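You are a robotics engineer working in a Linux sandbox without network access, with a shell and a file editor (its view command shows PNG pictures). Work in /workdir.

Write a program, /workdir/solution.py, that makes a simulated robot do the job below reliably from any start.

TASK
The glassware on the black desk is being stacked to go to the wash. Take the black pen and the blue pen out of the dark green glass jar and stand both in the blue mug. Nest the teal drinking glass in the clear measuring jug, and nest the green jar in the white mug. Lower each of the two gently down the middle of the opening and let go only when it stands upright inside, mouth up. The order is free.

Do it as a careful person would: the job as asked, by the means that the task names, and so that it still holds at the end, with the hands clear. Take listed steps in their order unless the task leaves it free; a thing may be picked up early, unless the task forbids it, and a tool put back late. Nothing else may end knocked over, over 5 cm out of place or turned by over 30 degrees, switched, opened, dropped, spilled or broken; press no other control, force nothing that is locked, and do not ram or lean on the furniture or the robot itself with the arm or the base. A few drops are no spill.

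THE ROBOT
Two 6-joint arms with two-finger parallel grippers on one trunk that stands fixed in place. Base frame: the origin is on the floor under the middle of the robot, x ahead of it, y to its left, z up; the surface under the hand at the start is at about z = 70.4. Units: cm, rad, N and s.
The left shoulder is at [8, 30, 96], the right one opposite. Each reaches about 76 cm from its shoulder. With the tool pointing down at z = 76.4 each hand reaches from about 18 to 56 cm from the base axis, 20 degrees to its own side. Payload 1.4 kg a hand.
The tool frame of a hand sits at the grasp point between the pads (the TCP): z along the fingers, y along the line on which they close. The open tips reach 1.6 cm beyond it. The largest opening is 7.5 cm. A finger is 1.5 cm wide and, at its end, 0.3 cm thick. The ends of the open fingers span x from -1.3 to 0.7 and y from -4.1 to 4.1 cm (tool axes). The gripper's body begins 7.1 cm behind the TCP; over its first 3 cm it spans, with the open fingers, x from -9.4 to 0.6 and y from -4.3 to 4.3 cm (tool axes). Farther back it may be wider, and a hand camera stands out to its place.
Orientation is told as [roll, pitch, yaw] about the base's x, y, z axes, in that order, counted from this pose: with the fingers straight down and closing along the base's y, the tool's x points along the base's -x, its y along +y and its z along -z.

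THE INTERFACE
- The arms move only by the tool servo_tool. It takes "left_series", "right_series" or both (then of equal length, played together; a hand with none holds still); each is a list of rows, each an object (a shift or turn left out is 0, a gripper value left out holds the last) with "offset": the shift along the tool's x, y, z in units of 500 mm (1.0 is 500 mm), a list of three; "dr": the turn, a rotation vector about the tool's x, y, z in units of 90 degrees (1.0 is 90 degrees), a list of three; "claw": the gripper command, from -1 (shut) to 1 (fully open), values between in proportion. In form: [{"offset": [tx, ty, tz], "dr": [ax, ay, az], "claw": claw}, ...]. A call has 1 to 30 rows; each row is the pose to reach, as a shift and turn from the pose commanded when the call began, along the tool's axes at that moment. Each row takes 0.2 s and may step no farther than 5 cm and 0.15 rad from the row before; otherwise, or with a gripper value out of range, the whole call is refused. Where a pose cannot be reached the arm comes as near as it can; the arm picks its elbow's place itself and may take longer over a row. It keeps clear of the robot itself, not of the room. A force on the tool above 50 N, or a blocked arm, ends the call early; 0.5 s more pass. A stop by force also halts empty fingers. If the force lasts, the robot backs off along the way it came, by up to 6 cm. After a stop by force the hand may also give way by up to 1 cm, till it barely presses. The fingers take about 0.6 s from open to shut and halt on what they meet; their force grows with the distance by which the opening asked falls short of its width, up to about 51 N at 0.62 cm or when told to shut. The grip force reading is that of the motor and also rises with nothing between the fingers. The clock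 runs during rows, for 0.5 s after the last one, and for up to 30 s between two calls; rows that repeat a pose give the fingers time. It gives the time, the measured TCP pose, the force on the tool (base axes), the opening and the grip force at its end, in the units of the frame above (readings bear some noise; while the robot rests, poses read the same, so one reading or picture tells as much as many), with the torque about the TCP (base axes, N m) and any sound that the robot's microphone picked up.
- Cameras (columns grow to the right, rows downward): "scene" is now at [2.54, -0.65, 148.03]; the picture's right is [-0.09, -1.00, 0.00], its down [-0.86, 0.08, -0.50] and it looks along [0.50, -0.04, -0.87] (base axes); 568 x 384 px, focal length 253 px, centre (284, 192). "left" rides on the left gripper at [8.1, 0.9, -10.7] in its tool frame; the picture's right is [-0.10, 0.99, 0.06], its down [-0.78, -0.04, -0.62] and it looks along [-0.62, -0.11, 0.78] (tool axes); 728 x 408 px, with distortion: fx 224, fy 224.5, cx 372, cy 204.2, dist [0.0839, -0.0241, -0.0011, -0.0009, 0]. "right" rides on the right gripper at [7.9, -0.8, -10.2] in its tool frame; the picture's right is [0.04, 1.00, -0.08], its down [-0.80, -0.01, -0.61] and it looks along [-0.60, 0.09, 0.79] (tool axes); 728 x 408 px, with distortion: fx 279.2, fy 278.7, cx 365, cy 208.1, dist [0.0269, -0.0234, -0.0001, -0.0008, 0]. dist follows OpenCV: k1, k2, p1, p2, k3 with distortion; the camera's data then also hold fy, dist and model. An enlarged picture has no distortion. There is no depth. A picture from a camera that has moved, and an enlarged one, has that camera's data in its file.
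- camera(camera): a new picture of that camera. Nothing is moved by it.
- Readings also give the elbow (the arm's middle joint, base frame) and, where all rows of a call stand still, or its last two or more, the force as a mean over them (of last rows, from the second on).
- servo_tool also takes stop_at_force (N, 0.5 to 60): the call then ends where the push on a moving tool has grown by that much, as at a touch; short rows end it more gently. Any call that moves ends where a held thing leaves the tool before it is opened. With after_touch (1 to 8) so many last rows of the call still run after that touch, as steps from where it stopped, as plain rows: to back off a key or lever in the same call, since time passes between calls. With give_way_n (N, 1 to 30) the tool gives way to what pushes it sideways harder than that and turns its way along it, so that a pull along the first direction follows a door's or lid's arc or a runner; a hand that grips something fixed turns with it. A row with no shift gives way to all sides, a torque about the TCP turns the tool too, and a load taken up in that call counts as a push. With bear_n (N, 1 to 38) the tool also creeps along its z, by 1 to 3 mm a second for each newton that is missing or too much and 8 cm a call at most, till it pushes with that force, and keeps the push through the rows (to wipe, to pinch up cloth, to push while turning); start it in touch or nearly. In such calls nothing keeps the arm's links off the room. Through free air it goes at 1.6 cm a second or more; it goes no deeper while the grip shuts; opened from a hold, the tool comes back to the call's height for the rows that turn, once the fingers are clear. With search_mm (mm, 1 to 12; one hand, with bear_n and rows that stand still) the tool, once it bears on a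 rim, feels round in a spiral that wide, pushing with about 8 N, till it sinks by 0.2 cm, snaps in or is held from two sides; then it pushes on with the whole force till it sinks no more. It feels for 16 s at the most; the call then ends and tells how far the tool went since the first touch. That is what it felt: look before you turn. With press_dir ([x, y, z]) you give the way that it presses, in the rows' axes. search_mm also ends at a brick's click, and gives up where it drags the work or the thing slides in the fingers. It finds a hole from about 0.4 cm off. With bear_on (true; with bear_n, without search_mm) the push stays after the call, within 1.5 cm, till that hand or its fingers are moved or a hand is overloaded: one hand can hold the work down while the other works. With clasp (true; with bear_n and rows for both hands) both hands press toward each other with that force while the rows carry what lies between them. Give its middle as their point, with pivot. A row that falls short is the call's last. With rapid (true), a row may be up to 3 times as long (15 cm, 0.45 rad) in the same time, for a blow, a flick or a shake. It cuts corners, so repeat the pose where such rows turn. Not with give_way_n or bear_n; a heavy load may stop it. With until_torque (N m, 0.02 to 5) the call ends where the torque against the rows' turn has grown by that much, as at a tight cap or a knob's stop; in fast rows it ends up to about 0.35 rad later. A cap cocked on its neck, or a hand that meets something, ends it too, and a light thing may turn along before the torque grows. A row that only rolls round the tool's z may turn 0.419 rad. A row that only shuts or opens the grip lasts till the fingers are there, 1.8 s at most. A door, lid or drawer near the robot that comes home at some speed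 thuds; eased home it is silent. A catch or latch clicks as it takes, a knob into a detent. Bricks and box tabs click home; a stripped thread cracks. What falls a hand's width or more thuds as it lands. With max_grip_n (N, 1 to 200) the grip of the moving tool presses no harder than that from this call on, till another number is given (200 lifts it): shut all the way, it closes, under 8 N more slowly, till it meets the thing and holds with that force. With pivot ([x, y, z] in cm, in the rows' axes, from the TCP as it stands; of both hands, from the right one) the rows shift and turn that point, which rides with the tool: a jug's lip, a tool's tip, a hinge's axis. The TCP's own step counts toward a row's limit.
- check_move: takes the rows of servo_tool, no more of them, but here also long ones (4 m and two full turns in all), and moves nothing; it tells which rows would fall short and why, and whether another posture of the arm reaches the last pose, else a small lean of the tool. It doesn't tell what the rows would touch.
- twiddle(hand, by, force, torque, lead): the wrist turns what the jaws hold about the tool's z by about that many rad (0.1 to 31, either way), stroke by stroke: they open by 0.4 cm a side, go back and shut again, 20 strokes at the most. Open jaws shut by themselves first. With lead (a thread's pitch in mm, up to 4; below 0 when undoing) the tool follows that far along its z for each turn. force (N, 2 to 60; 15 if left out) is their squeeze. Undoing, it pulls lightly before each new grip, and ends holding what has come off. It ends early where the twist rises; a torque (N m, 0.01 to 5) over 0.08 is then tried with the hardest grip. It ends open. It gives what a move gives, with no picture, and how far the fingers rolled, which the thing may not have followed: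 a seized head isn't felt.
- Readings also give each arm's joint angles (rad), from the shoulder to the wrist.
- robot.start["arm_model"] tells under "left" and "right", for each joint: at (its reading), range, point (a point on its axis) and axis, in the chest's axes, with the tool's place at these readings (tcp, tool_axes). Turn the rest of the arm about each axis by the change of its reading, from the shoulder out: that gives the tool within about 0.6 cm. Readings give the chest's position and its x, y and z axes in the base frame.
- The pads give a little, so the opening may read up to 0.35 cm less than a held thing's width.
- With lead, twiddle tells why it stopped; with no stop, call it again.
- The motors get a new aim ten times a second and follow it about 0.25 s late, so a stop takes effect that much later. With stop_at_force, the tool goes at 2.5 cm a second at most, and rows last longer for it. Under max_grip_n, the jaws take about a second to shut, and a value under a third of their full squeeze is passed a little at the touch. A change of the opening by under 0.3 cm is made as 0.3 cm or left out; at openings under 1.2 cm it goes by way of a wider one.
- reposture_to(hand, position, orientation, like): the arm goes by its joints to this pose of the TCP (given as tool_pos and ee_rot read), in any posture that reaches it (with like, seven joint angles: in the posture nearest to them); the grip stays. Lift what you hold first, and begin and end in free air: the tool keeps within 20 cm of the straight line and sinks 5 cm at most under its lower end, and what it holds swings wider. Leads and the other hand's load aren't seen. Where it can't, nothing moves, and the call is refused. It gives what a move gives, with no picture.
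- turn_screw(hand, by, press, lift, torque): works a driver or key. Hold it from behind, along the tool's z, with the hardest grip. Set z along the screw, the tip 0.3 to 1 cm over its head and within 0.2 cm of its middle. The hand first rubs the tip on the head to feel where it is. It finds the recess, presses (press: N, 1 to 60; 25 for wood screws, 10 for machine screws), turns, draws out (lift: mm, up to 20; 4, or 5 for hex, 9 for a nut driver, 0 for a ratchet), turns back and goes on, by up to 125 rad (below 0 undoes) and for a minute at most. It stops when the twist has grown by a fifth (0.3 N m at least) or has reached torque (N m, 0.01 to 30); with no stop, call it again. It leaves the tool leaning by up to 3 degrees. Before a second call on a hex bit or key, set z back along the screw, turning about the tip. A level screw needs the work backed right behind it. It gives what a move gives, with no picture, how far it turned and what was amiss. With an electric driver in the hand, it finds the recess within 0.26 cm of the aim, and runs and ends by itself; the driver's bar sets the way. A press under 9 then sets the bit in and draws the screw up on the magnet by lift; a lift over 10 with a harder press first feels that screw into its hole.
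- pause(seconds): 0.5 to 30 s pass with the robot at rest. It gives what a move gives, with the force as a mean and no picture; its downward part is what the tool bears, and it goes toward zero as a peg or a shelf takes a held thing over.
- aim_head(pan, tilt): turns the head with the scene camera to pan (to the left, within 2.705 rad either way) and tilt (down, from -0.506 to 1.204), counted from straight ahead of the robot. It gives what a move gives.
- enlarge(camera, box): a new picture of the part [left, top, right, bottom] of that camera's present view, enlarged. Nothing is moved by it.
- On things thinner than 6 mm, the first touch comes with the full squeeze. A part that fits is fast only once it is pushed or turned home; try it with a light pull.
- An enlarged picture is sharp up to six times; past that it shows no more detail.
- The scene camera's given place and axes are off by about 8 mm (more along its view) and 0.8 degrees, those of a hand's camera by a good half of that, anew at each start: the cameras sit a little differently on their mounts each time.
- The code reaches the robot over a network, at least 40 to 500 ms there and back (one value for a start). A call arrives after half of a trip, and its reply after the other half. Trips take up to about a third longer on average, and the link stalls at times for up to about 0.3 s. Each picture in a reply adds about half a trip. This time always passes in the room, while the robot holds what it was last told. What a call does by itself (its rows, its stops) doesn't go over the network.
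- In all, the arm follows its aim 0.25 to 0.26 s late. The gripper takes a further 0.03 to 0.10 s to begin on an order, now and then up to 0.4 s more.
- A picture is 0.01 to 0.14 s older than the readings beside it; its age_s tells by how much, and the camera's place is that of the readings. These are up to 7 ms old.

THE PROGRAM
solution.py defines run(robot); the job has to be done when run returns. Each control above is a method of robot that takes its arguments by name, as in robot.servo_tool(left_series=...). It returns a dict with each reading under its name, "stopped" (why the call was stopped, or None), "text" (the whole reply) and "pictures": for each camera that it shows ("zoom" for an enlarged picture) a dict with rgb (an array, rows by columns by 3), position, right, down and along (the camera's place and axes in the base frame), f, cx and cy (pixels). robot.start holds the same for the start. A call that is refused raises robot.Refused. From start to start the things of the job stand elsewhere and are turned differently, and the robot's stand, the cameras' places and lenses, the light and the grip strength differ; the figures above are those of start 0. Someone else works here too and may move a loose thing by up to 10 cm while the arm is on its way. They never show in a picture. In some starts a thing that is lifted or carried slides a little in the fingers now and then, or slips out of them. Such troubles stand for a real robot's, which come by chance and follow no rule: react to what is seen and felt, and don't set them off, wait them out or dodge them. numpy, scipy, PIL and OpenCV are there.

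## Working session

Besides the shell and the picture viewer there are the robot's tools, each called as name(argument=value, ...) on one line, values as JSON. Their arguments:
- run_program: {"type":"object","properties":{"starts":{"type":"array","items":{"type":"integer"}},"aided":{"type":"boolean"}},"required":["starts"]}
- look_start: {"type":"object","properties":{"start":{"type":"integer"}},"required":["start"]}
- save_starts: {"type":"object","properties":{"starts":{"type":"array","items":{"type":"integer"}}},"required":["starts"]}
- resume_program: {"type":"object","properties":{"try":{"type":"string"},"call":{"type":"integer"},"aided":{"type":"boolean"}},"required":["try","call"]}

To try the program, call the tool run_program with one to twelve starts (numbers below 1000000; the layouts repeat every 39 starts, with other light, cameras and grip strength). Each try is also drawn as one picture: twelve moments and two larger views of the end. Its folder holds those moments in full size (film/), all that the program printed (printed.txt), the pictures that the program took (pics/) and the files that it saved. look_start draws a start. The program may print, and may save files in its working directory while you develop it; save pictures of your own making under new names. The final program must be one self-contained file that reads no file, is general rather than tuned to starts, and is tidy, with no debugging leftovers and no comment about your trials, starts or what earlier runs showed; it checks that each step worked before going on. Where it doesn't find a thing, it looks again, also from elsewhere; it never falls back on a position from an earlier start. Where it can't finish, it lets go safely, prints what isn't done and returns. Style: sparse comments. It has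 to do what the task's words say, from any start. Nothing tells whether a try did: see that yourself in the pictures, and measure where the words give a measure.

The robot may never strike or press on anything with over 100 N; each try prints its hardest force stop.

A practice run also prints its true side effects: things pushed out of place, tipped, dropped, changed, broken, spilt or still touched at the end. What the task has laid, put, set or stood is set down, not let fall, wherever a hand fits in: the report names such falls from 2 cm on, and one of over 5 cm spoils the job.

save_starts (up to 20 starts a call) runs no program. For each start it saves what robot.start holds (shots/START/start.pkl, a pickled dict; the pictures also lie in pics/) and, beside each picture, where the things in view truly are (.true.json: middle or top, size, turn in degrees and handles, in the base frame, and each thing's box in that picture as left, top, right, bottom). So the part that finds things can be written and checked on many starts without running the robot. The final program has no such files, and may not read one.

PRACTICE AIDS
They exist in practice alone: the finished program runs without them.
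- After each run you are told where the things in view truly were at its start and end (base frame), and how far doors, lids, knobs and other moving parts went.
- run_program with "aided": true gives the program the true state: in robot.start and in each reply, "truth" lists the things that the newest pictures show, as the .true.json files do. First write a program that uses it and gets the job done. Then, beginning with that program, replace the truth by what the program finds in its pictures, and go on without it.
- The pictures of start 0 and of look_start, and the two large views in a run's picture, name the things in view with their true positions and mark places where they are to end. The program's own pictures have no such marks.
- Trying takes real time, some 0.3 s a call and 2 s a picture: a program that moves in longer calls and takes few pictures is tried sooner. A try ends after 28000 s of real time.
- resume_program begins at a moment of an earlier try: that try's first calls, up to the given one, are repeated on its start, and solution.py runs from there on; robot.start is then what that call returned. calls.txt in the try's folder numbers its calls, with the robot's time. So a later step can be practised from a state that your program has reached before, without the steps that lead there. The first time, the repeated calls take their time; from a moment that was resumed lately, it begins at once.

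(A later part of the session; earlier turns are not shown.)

run_program(starts=[29,70,32,37,38,34], aided=true)

```text
start 29: the program ran to its end; ended at 647 s after 375 calls; force stops 0; side effects: none; picture: runs/029_start29/film.png
truly, at the start (base frame, cm): pen middle [69.4, 1.1, 80.6], turned 160.0 degrees; mug middle [56.3, -0.3, 76.8], turned -124.0 degrees; pen middle [72.1, 3.1, 80.6], turned 37.0 degrees; drinking glass middle [41.5, -34.9, 78.2], turned -31.0 degrees; measuring jug middle [42.6, -15.8, 78.9], turned 172.0 degrees; pen jar middle [70.6, 1.9, 78.1], turned -176.0 degrees; mug middle [40.1, 1.6, 76.8], turned -165.0 degrees; synthesizer high e key middle [49.4, 30.1, 81.9], turned to -0.0 degrees (shut 0.0, open 4.0); synthesizer high f key middle [49.3, 27.8, 81.9], turned to -0.0 degrees (shut 0.0, open 4.0); synthesizer high d key middle [49.6, 32.4, 81.9], turned to -0.0 degrees (shut 0.0, open 4.0); synthesizer high g key middle [49.1, 25.5, 81.9], turned to -0.0 degrees (shut 0.0, open 4.0); synthesizer high c key middle [49.8, 34.7, 81.9], turned to -0.0 degrees (shut 0.0, open 4.0); synthesizer high a key middle [49.0, 23.2, 81.9], turned to -0.0 degrees (shut 0.0, open 4.0); synthesizer mid b key middle [49.9, 37.0, 81.9], turned to -0.0 degrees (shut 0.0, open 4.0); synthesizer high b key middle [48.8, 20.9, 81.9], turned to -0.0 degrees (shut 0.0, open 4.0); synthesizer high d sharp key middle [53.7, 31.0, 82.8], turned to -0.0 degrees (shut 0.0, open 4.0)
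truly, at the end (base frame, cm): pen middle [58.3, -1.4, 80.3], turned 146.0 degrees; mug middle [56.3, -0.3, 76.8], turned -124.0 degrees; pen middle [57.2, -0.1, 79.3], turned 1.0 degrees; drinking glass middle [44.1, -16.0, 78.6], turned -7.0 degrees; measuring jug middle [42.6, -15.8, 78.9], turned 172.0 degrees; pen jar middle [42.7, 1.4, 78.9], turned 175.0 degrees; mug middle [40.9, 1.0, 76.8], turned -166.0 degrees; synthesizer high g key middle [49.1, 25.5, 81.9], turned to -0.0 degrees (shut 0.0, open 4.0); synthesizer high f key middle [49.3, 27.8, 81.9], turned to -0.0 degrees (shut 0.0, open 4.0); synthesizer high a key middle [49.0, 23.2, 81.9], turned to -0.0 degrees (shut 0.0, open 4.0); synthesizer high e key middle [49.4, 30.1, 81.9], turned to -0.0 degrees (shut 0.0, open 4.0); synthesizer high b key middle [48.8, 20.9, 81.9], turned to -0.0 degrees (shut 0.0, open 4.0); synthesizer high d key middle [49.6, 32.4, 81.9], turned to -0.0 degrees (shut 0.0, open 4.0); synthesizer high c key middle [49.8, 34.7, 81.9], turned to -0.0 degrees (shut 0.0, open 4.0); synthesizer mid b key middle [49.9, 37.0, 81.9], turned to -0.0 degrees (shut 0.0, open 4.0); synthesizer high f sharp key middle [53.4, 26.4, 82.8], turned to -0.0 degrees (shut 0.0, open 4.0)
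truly, parts that move: synthesizer high e key turns from 0 (shut) to 4 (open) degrees: -0 at the start, -0 to -0 on the way, -0 at the end; synthesizer high f key turns from 0 (shut) to 4 (open) degrees: -0 at the start, -0 to -0 on the way, -0 at the end; synthesizer high d key turns from 0 (shut) to 4 (open) degrees: -0 at the start, -0 to -0 on the way, -0 at the end; synthesizer high g key turns from 0 (shut) to 4 (open) degrees: -0 at the start, -0 to -0 on the way, -0 at the end; synthesizer high c key turns from 0 (shut) to 4 (open) degrees: -0 at the start, -0 to -0 on the way, -0 at the end; synthesizer high a key turns from 0 (shut) to 4 (open) degrees: -0 at the start, -0 to -0 on the way, -0 at the end; synthesizer mid b key turns from 0 (shut) to 4 (open) degrees: -0 at the start, -0 to -0 on the way, -0 at the end; synthesizer high b key turns from 0 (shut) to 4 (open) degrees: -0 at the start, -0 to -0 on the way, -0 at the end
 is 
!! #277 stopped stopped in row 6 (left hand): the held thing left the tool; the commanded 
>> #277 stopped in row 6 (left hand): the held thing left the tool; the commanded pose is 
>> #375 Done.

start 70: the program ran to its end; ended at 459 s after 338 calls; force stops 0; side effects: none; picture: runs/029_start70/film.png
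truly, at the start (base frame, cm): pen middle [62.7, 5.2, 78.0], turned -13.0 degrees; mug middle [48.8, 14.1, 74.8], turned -82.0 degrees; pen middle [63.7, 6.6, 77.9], turned -19.0 degrees; drinking glass middle [38.2, -27.5, 76.9], turned 142.0 degrees; measuring jug middle [37.6, -8.4, 77.6], turned 5.0 degrees; pen jar middle [63.7, 6.6, 75.9], turned -13.0 degrees; mug middle [35.3, 14.9, 74.8], turned 0.0 degrees; synthesizer high a key middle [43.1, 30.3, 80.3], turned to -0.0 degrees (shut 0.0, open 4.0); synthesizer high b key middle [43.1, 28.1, 80.3], turned to -0.0 degrees (shut 0.0, open 4.0); synthesizer high g key middle [43.2, 32.6, 80.3], turned to -0.0 degrees (shut 0.0, open 4.0); synthesizer high f key middle [43.3, 34.8, 80.3], turned to -0.0 degrees (shut 0.0, open 4.0); synthesizer high a sharp key middle [47.2, 29.1, 81.2], turned to -0.0 degrees (shut 0.0, open 4.0); synthesizer high g sharp key middle [47.3, 31.3, 81.2], turned to -0.0 degrees (shut 0.0, open 4.0); synthesizer high f sharp key middle [47.3, 33.5, 81.2], turned to -0.0 degrees (shut 0.0, open 4.0); synthesizer high e key middle [43.4, 37.1, 80.3], turned to -0.0 degrees (shut 0.0, open 4.0); synthesizer high d key middle [43.5, 39.3, 80.3], turned to -0.0 degrees (shut 0.0, open 4.0)
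truly, at the end (base frame, cm): pen middle [46.8, 17.0, 77.7], turned -18.0 degrees; mug middle [48.9, 14.1, 74.8], turned -82.0 degrees; pen middle [47.1, 13.9, 77.7], turned 18.0 degrees; drinking glass middle [36.4, -8.9, 77.3], turned 159.0 degrees; measuring jug middle [37.6, -8.4, 77.6], turned 5.0 degrees; pen jar middle [33.7, 14.9, 76.5], turned -35.0 degrees; mug middle [35.3, 14.9, 74.8], turned -1.0 degrees; synthesizer high b key middle [43.1, 28.1, 80.3], turned to -0.0 degrees (shut 0.0, open 4.0); synthesizer high a key middle [43.1, 30.3, 80.3], turned to -0.0 degrees (shut 0.0, open 4.0); synthesizer high g key middle [43.2, 32.6, 80.3], turned to -0.0 degrees (shut 0.0, open 4.0); synthesizer high a sharp key middle [47.2, 29.1, 81.2], turned to -0.0 degrees (shut 0.0, open 4.0); synthesizer high f key middle [43.3, 34.8, 80.3], turned to -0.0 degrees (shut 0.0, open 4.0); synthesizer high g sharp key middle [47.3, 31.3, 81.2], turned to -0.0 degrees (shut 0.0, open 4.0); synthesizer high e key middle [43.4, 37.1, 80.3], turned to -0.0 degrees (shut 0.0, open 4.0); synthesizer high f sharp key middle [47.3, 33.5, 81.2], turned to -0.0 degrees (shut 0.0, open 4.0); synthesizer high d key middle [43.5, 39.3, 80.3], turned to -0.0 degrees (shut 0.0, open 4.0)
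truly, parts that move: synthesizer high a key turns from 0 (shut) to 4 (open) degrees: -0 at the start, -0 to -0 on the way, -0 at the end; synthesizer high b key turns from 0 (shut) to 4 (open) degrees: -0 at the start, -0 to -0 on the way, -0 at the end; synthesizer high g key turns from 0 (shut) to 4 (open) degrees: -0 at the start, -0 to -0 on the way, -0 at the end; synthesizer high f key turns from 0 (shut) to 4 (open) degrees: -0 at the start, -0 to -0 on the way, -0 at the end; synthesizer high a sharp key turns from 0 (shut) to 4 (open) degrees: -0 at the start, -0 to -0 on the way, -0 at the end; synthesizer high g sharp key turns from 0 (shut) to 4 (open) degrees: -0 at the start, -0 to -0 on the way, -0 at the end; synthesizer high f sharp key turns from 0 (shut) to 4 (open) degrees: -0 at the start, -0 to -0 on the way, -0 at the end; synthesizer high e key turns from 0 (shut) to 4 (open) degrees: -0 at the start, -0 to -0 on the way, -0 at the end
>> #120 the black pen is out of reach
>> #338 Done.

start 32: the program ran to its end; ended at 751 s after 479 calls; force stops 0; side effects: none; picture: runs/029_start32/film.png
truly, at the start (base frame, cm): pen middle [72.4, 15.5, 84.4], turned 24.0 degrees; mug middle [61.3, 11.7, 80.3], turned 60.0 degrees; pen middle [75.4, 15.2, 84.4], turned 95.0 degrees; drinking glass middle [49.1, -24.9, 81.5], turned -25.0 degrees; measuring jug middle [45.2, -5.6, 82.3], turned -170.0 degrees; pen jar middle [74.3, 15.9, 81.7], turned 144.0 degrees; mug middle [45.8, 12.7, 80.3], turned -28.0 degrees; synthesizer high b key middle [54.9, 34.8, 85.7], turned to -0.0 degrees (shut 0.0, open 4.0); synthesizer high a key middle [55.2, 37.2, 85.7], turned to -0.0 degrees (shut 0.0, open 4.0); synthesizer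 high a sharp key middle [59.4, 35.5, 86.7], turned to -0.0 degrees (shut 0.0, open 4.0); computer mouse middle [42.8, -47.8, 77.0], turned -67.0 degrees; synthesizer high g sharp key middle [59.7, 37.9, 86.7], turned to -0.0 degrees (shut 0.0, open 4.0); synthesizer high e key middle [56.0, 44.5, 85.7], turned to -0.0 degrees (shut 0.0, open 4.0); synthesizer high f sharp key middle [60.0, 40.3, 86.7], turned to -0.0 degrees (shut 0.0, open 4.0); synthesizer high d key middle [56.3, 46.9, 85.7], turned to -0.0 degrees (shut 0.0, open 4.0); synthesizer high c key middle [56.5, 49.3, 85.7], turned to -0.0 degrees (shut 0.0, open 4.0)
truly, at the end (base frame, cm): pen middle [62.6, 7.9, 84.1], turned 17.0 degrees; mug middle [61.3, 11.7, 80.3], turned 60.0 degrees; pen middle [44.7, 13.8, 84.6], turned 108.0 degrees; drinking glass middle [47.0, -5.5, 81.9], turned 3.0 degrees; measuring jug middle [45.2, -5.6, 82.3], turned -170.0 degrees; pen jar middle [44.0, 13.6, 82.5], turned 153.0 degrees; mug middle [45.8, 12.7, 80.3], turned -28.0 degrees; synthesizer high b key middle [54.9, 34.8, 85.7], turned to -0.0 degrees (shut 0.0, open 4.0); synthesizer high a key middle [55.2, 37.2, 85.7], turned to -0.0 degrees (shut 0.0, open 4.0); synthesizer high g key middle [55.4, 39.6, 85.7], turned to -0.0 degrees (shut 0.0, open 4.0); synthesizer high f key middle [55.7, 42.0, 85.7], turned to -0.0 degrees (shut 0.0, open 4.0); synthesizer high e key middle [56.0, 44.5, 85.7], turned to -0.0 degrees (shut 0.0, open 4.0); synthesizer high a sharp key middle [59.4, 35.5, 86.7], turned to -0.0 degrees (shut 0.0, open 4.0); synthesizer high g sharp key middle [59.7, 37.9, 86.7], turned to -0.0 degrees (shut 0.0, open 4.0); synthesizer high d key middle [56.3, 46.9, 85.7], turned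 to -0.0 degrees (shut 0.0, open 4.0); synthesizer high f sharp key middle [60.0, 40.3, 86.7], turned to -0.0 degrees (shut 0.0, open 4.0)
truly, parts that move: synthesizer high b key turns from 0 (shut) to 4 (open) degrees: -0 at the start, -0 to -0 on the way, -0 at the end; synthesizer high a key turns from 0 (shut) to 4 (open) degrees: -0 at the start, -0 to -0 on the way, -0 at the end; synthesizer high a sharp key turns from 0 (shut) to 4 (open) degrees: -0 at the start, -0 to -0 on the way, -0 at the end; synthesizer high g sharp key turns from 0 (shut) to 4 (open) degrees: -0 at the start, -0 to -0 on the way, -0 at the end; synthesizer high e key turns from 0 (shut) to 4 (open) degrees: -0 at the start, -0 to -0 on the way, -0 at the end; synthesizer high f sharp key turns from 0 (shut) to 4 (open) degrees: -0 at the start, -0 to -0 on the way, -0 at the end; synthesizer high d key turns from 0 (shut) to 4 (open) degrees: -0 at the start, -0 to -0 on the way, -0 at the end; synthesizer high c key turns from 0 (shut) to 4 (open) degrees: -0 at the start, -0 to -0 on the way, -0 at the end
>> #173 the blue pen is out of reach
>> #380 not in the blue mug: blue pen
>> #427 not in the blue mug: blue pen
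>> #475 not in the blue mug: blue pen
>> #479 Not done: blue pen

start 37: the program ran to its end; ended at 752 s after 550 calls; force stops 0; side effects: none; picture: runs/029_start37/film.png
truly, at the start (base frame, cm): pen middle [72.6, 12.8, 85.4], turned 125.0 degrees; mug middle [46.1, 14.9, 81.8], turned 36.0 degrees; pen middle [75.3, 12.9, 85.4], turned 140.0 degrees; drinking glass middle [36.6, -31.0, 83.8], turned 137.0 degrees; measuring jug middle [37.3, -12.3, 84.6], turned 76.0 degrees; pen jar middle [73.6, 12.0, 83.0], turned 166.0 degrees; mug middle [30.4, 13.4, 81.8], turned 21.0 degrees; synthesizer high f key middle [38.0, 38.3, 87.7], turned to -0.0 degrees (shut 0.0, open 4.0); synthesizer high g key middle [38.0, 35.8, 87.7], turned to -0.0 degrees (shut 0.0, open 4.0); synthesizer high e key middle [38.0, 40.7, 87.7], turned to -0.0 degrees (shut 0.0, open 4.0); synthesizer high a key middle [38.1, 33.4, 87.7], turned to -0.0 degrees (shut 0.0, open 4.0); synthesizer high d key middle [38.0, 43.2, 87.7], turned to -0.0 degrees (shut 0.0, open 4.0); synthesizer high b key middle [38.1, 30.9, 87.7], turned to -0.0 degrees (shut 0.0, open 4.0); synthesizer high c key middle [38.0, 45.7, 87.7], turned to -0.0 degrees (shut 0.0, open 4.0); synthesizer high f sharp key middle [42.5, 37.1, 88.7], turned to -0.0 degrees (shut 0.0, open 4.0); synthesizer high g sharp key middle [42.5, 34.6, 88.7], turned to -0.0 degrees (shut 0.0, open 4.0)
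truly, at the end (base frame, cm): pen middle [46.4, 14.1, 84.3], turned 114.0 degrees; mug middle [46.3, 14.8, 81.8], turned 36.0 degrees; pen middle [45.9, 12.3, 84.5], turned 73.0 degrees; drinking glass middle [37.0, -13.8, 84.2], turned 171.0 degrees; measuring jug middle [37.3, -12.3, 84.6], turned 76.0 degrees; pen jar middle [28.9, 12.7, 83.7], turned 104.0 degrees; mug middle [30.5, 13.4, 81.8], turned 21.0 degrees; synthesizer high b key middle [38.1, 30.9, 87.7], turned to -0.0 degrees (shut 0.0, open 4.0); synthesizer high a key middle [38.1, 33.4, 87.7], turned to -0.0 degrees (shut 0.0, open 4.0); synthesizer high a sharp key middle [42.5, 32.1, 88.7], turned to -0.0 degrees (shut 0.0, open 4.0); synthesizer high g key middle [38.0, 35.8, 87.7], turned to -0.0 degrees (shut 0.0, open 4.0); synthesizer high g sharp key middle [42.5, 34.6, 88.7], turned to -0.0 degrees (shut 0.0, open 4.0); synthesizer high f key middle [38.0, 38.3, 87.7], turned to -0.0 degrees (shut 0.0, open 4.0); synthesizer high f sharp key middle [42.5, 37.1, 88.7], turned to -0.0 degrees (shut 0.0, open 4.0); synthesizer high e key middle [38.0, 40.7, 87.7], turned to -0.0 degrees (shut 0.0, open 4.0); synthesizer volume knob middle [50.1, 34.1, 92.7], turned to 0.0 degrees (shut 0.0, open 270.0)
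truly, parts that move: synthesizer high f key turns from 0 (shut) to 4 (open) degrees: -0 at the start, -0 to -0 on the way, -0 at the end; synthesizer high g key turns from 0 (shut) to 4 (open) degrees: -0 at the start, -0 to -0 on the way, -0 at the end; synthesizer high e key turns from 0 (shut) to 4 (open) degrees: -0 at the start, -0 to -0 on the way, -0 at the end; synthesizer high a key turns from 0 (shut) to 4 (open) degrees: -0 at the start, -0 to -0 on the way, -0 at the end; synthesizer high d key turns from 0 (shut) to 4 (open) degrees: -0 at the start, -0 to -0 on the way, -0 at the end; synthesizer high b key turns from 0 (shut) to 4 (open) degrees: -0 at the start, -0 to -0 on the way, -0 at the end; synthesizer high c key turns from 0 (shut) to 4 (open) degrees: -0 at the start, -0 to -0 on the way, -0 at the end; synthesizer high f sharp key turns from 0 (shut) to 4 (open) degrees: -0 at the start, -0 to -0 on the way, -0 at the end
k pen, blue pen
>> #445 not in the blue mug: black pen, blue pen
>> #495 not in the blue mug: black pen, blue pen
>> #545 not in the blue mug: black pen, blue pen
>> #550 Not done: blue pen, black pen

start 38: the program ran to its end; ended at 502 s after 374 calls; force stops 0; side effects: none; picture: runs/029_start38/film.png
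truly, at the start (base frame, cm): pen middle [74.4, 17.6, 77.5], turned -113.0 degrees; mug middle [60.6, 16.9, 74.2], turned -106.0 degrees; pen middle [73.4, 19.9, 77.5], turned 121.0 degrees; drinking glass middle [55.8, -14.8, 76.3], turned -105.0 degrees; measuring jug middle [47.1, -2.8, 77.0], turned 3.0 degrees; pen jar middle [74.5, 18.8, 75.3], turned -121.0 degrees; mug middle [46.4, 21.4, 74.2], turned 78.0 degrees; computer mouse middle [52.1, -44.2, 71.9], turned -66.0 degrees; note pad middle [60.8, -25.9, 70.5], turned -95.0 degrees; note block middle [66.6, -37.1, 73.4], turned -43.0 degrees; book middle [29.2, -55.6, 66.4], turned 5.0 degrees; synthesizer high b key middle [49.9, 33.1, 79.6], turned to -0.0 degrees (shut 0.0, open 4.0); memory stick middle [63.1, -9.0, 70.4], turned -21.0 degrees; synthesizer high a key middle [49.8, 35.3, 79.6], turned to -0.0 degrees (shut 0.0, open 4.0); book middle [28.6, -55.4, 63.5], turned 2.0 degrees; synthesizer high g key middle [49.7, 37.5, 79.6], turned to -0.0 degrees (shut 0.0, open 4.0)
truly, at the end (base frame, cm): pen middle [58.8, 18.8, 77.2], turned -76.0 degrees; mug middle [60.7, 16.9, 74.2], turned -105.0 degrees; pen middle [61.0, 16.0, 77.2], turned 130.0 degrees; drinking glass middle [46.0, -2.7, 76.7], turned -85.0 degrees; measuring jug middle [47.1, -2.8, 77.0], turned 3.0 degrees; pen jar middle [46.1, 19.9, 75.9], turned -169.0 degrees; mug middle [46.4, 21.4, 74.2], turned 78.0 degrees; synthesizer high b key middle [49.9, 33.1, 79.6], turned to -0.0 degrees (shut 0.0, open 4.0); synthesizer high a key middle [49.8, 35.3, 79.6], turned to -0.0 degrees (shut 0.0, open 4.0); synthesizer high g key middle [49.7, 37.5, 79.6], turned to -0.0 degrees (shut 0.0, open 4.0); synthesizer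 high f key middle [49.6, 39.7, 79.6], turned to -0.0 degrees (shut 0.0, open 4.0); synthesizer high e key middle [49.6, 41.9, 79.6], turned to -0.0 degrees (shut 0.0, open 4.0); synthesizer high d key middle [49.5, 44.2, 79.6], turned to -0.0 degrees (shut 0.0, open 4.0); synthesizer high a sharp key middle [53.9, 34.3, 80.5], turned to -0.0 degrees (shut 0.0, open 4.0); synthesizer high g sharp key middle [53.8, 36.6, 80.5], turned to -0.0 degrees (shut 0.0, open 4.0); synthesizer high c key middle [49.4, 46.4, 79.6], turned to -0.0 degrees (shut 0.0, open 4.0)
truly, parts that move: synthesizer high b key turns from 0 (shut) to 4 (open) degrees: -0 at the start, -0 to -0 on the way, -0 at the end; synthesizer high a key turns from 0 (shut) to 4 (open) degrees: -0 at the start, -0 to -0 on the way, -0 at the end; synthesizer high g key turns from 0 (shut) to 4 (open) degrees: -0 at the start, -0 to -0 on the way, -0 at the end; synthesizer high f key turns from 0 (shut) to 4 (open) degrees: -0 at the start, -0 to -0 on the way, -0 at the end; synthesizer high e key turns from 0 (shut) to 4 (open) degrees: -0 at the start, -0 to -0 on the way, -0 at the end; synthesizer high d key turns from 0 (shut) to 4 (open) degrees: -0 at the start, -0 to -0 on the way, -0 at the end; synthesizer high a sharp key turns from 0 (shut) to 4 (open) degrees: -0 at the start, -0 to -0 on the way, -0 at the end; synthesizer high c key turns from 0 (shut) to 4 (open) degrees: -0 at the start, -0 to -0 on the way, -0 at the end
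 stopped in row 8 (left hand): the held thing left the tool; the commanded 
!! #279 heard: thud
>> #279 stopped in row 8 (left hand): the held thing left the tool; the commanded pose is 
>> #374 Done.

start 34: the program ran to its end; ended at 402 s after 315 calls; force stops 0; side effects: none; picture: runs/029_start34/film.png
truly, at the start (base frame, cm): pen middle [69.5, 6.5, 85.3], turned 25.0 degrees; mug middle [57.8, 4.3, 81.5], turned -82.0 degrees; pen middle [70.4, 10.3, 85.3], turned -60.0 degrees; drinking glass middle [39.4, -30.3, 83.5], turned -103.0 degrees; measuring jug middle [42.1, -15.2, 84.4], turned 83.0 degrees; pen jar middle [70.2, 8.6, 82.8], turned 75.0 degrees; mug middle [42.6, 8.0, 81.5], turned -2.0 degrees; synthesizer high a key middle [51.1, 27.8, 87.2], turned to -0.0 degrees (shut 0.0, open 4.0); synthesizer high g key middle [51.3, 30.3, 87.2], turned to -0.0 degrees (shut 0.0, open 4.0); synthesizer high b key middle [50.8, 25.4, 87.2], turned to -0.0 degrees (shut 0.0, open 4.0); synthesizer high f key middle [51.6, 32.7, 87.2], turned to -0.0 degrees (shut 0.0, open 4.0); synthesizer high e key middle [51.9, 35.2, 87.2], turned to -0.0 degrees (shut 0.0, open 4.0); synthesizer high g sharp key middle [55.6, 28.5, 88.2], turned to -0.0 degrees (shut 0.0, open 4.0); synthesizer high a sharp key middle [55.3, 26.1, 88.2], turned to -0.0 degrees (shut 0.0, open 4.0); synthesizer high f sharp key middle [55.9, 31.0, 88.2], turned to -0.0 degrees (shut 0.0, open 4.0); synthesizer high c key middle [52.5, 40.1, 87.2], turned to -0.0 degrees (shut 0.0, open 4.0)
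truly, at the end (base frame, cm): pen middle [57.9, 4.8, 84.0], turned -14.0 degrees; mug middle [57.9, 4.3, 81.5], turned -82.0 degrees; pen middle [54.9, 5.7, 85.0], turned -111.0 degrees; drinking glass middle [42.0, -16.7, 84.0], turned -85.0 degrees; measuring jug middle [42.1, -15.2, 84.4], turned 83.0 degrees; pen jar middle [40.7, 8.1, 83.5], turned 72.0 degrees; mug middle [42.5, 8.1, 81.5], turned -2.0 degrees; synthesizer high b key middle [50.8, 25.4, 87.2], turned to -0.0 degrees (shut 0.0, open 4.0); synthesizer high a key middle [51.1, 27.8, 87.2], turned to -0.0 degrees (shut 0.0, open 4.0); synthesizer high g key middle [51.3, 30.3, 87.2], turned to -0.0 degrees (shut 0.0, open 4.0); synthesizer high f key middle [51.6, 32.7, 87.2], turned to -0.0 degrees (shut 0.0, open 4.0); synthesizer high e key middle [51.9, 35.2, 87.2], turned to -0.0 degrees (shut 0.0, open 4.0); synthesizer high d key middle [52.2, 37.6, 87.2], turned to -0.0 degrees (shut 0.0, open 4.0); synthesizer high a sharp key middle [55.3, 26.1, 88.2], turned to -0.0 degrees (shut 0.0, open 4.0); synthesizer high g sharp key middle [55.6, 28.5, 88.2], turned to -0.0 degrees (shut 0.0, open 4.0); synthesizer high c key middle [52.5, 40.1, 87.2], turned to -0.0 degrees (shut 0.0, open 4.0)
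truly, parts that move: synthesizer high a key turns from 0 (shut) to 4 (open) degrees: -0 at the start, -0 to -0 on the way, -0 at the end; synthesizer high g key turns from 0 (shut) to 4 (open) degrees: -0 at the start, -0 to -0 on the way, -0 at the end; synthesizer high b key turns from 0 (shut) to 4 (open) degrees: -0 at the start, -0 to -0 on the way, -0 at the end; synthesizer high f key turns from 0 (shut) to 4 (open) degrees: -0 at the start, -0 to -0 on the way, -0 at the end; synthesizer high e key turns from 0 (shut) to 4 (open) degrees: -0 at the start, -0 to -0 on the way, -0 at the end; synthesizer high g sharp key turns from 0 (shut) to 4 (open) degrees: -0 at the start, -0 to -0 on the way, -0 at the end; synthesizer high a sharp key turns from 0 (shut) to 4 (open) degrees: -0 at the start, -0 to -0 on the way, -0 at the end; synthesizer high f sharp key turns from 0 (shut) to 4 (open) degrees: -0 at the start, -0 to -0 on the way, -0 at the end
>> #315 Done.
```

```bash
cd /workdir; ls; ls runs 2>/dev/null | tail -20; cat dev/lg.sh; cat dev/ev.sh; wc -l src/*.py
```

```text
build.sh
dev
mont.py
pics
runs
shots
solution.py
src
src_016
src_020
start0
tab.py
tab.txt
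v
024_start22
024_start24
025_start26
025_start28
026_start31
026_start34
027_start22
027_start26
027_start31
027_start35
028_start27
028_start29
028_start70
028_start74
029_start29
029_start32
029_start34
029_start37
029_start38
029_start70
#!/bin/sh
# lg.sh run from to
awk -v a=$2 -v b=$3 '{ if (match($0,/#[0-9]+/)) n=substr($0,RSTART+1,RLENGTH-1)+0; if (n>=a && n<=b) print }' /workdir/runs/$1/log.txt | sed 's/ desk / d/; s/ [0-9.]*s$//; s/  */ /g; s/\[ /[/g; s/ \]/]/g; s/0\.\([0-9]\)\([0-9]\)\//.\1\2\//g' | cut -c1-${4:-190}
#!/bin/sh
for d in /workdir/runs/$1; do echo "== $(basename $d)"; grep -e '^>>' -e '^!!' -e ' seek' -e ' fallen' -e ' lay ' -e refind -e Traceback -e Error $d/log.txt | sed 's/  */ /g; s/; the commanded pose.*//' | cut -c1-150 | awk '/refind [a-z]* \[0.0\]/{n++; if(n>2) next} /lost sight of the/{m++; if(m>2) next} /^>>.*stopped in/{next} /test drop/{next} {print}' | head -${2:-40}; done
   238 src/a_geometry.py
   212 src/b_pictures.py
   522 src/c_world.py
   116 src/d_plan.py
   376 src/e_rig.py
   627 src/g_job.py
  2091 total
```

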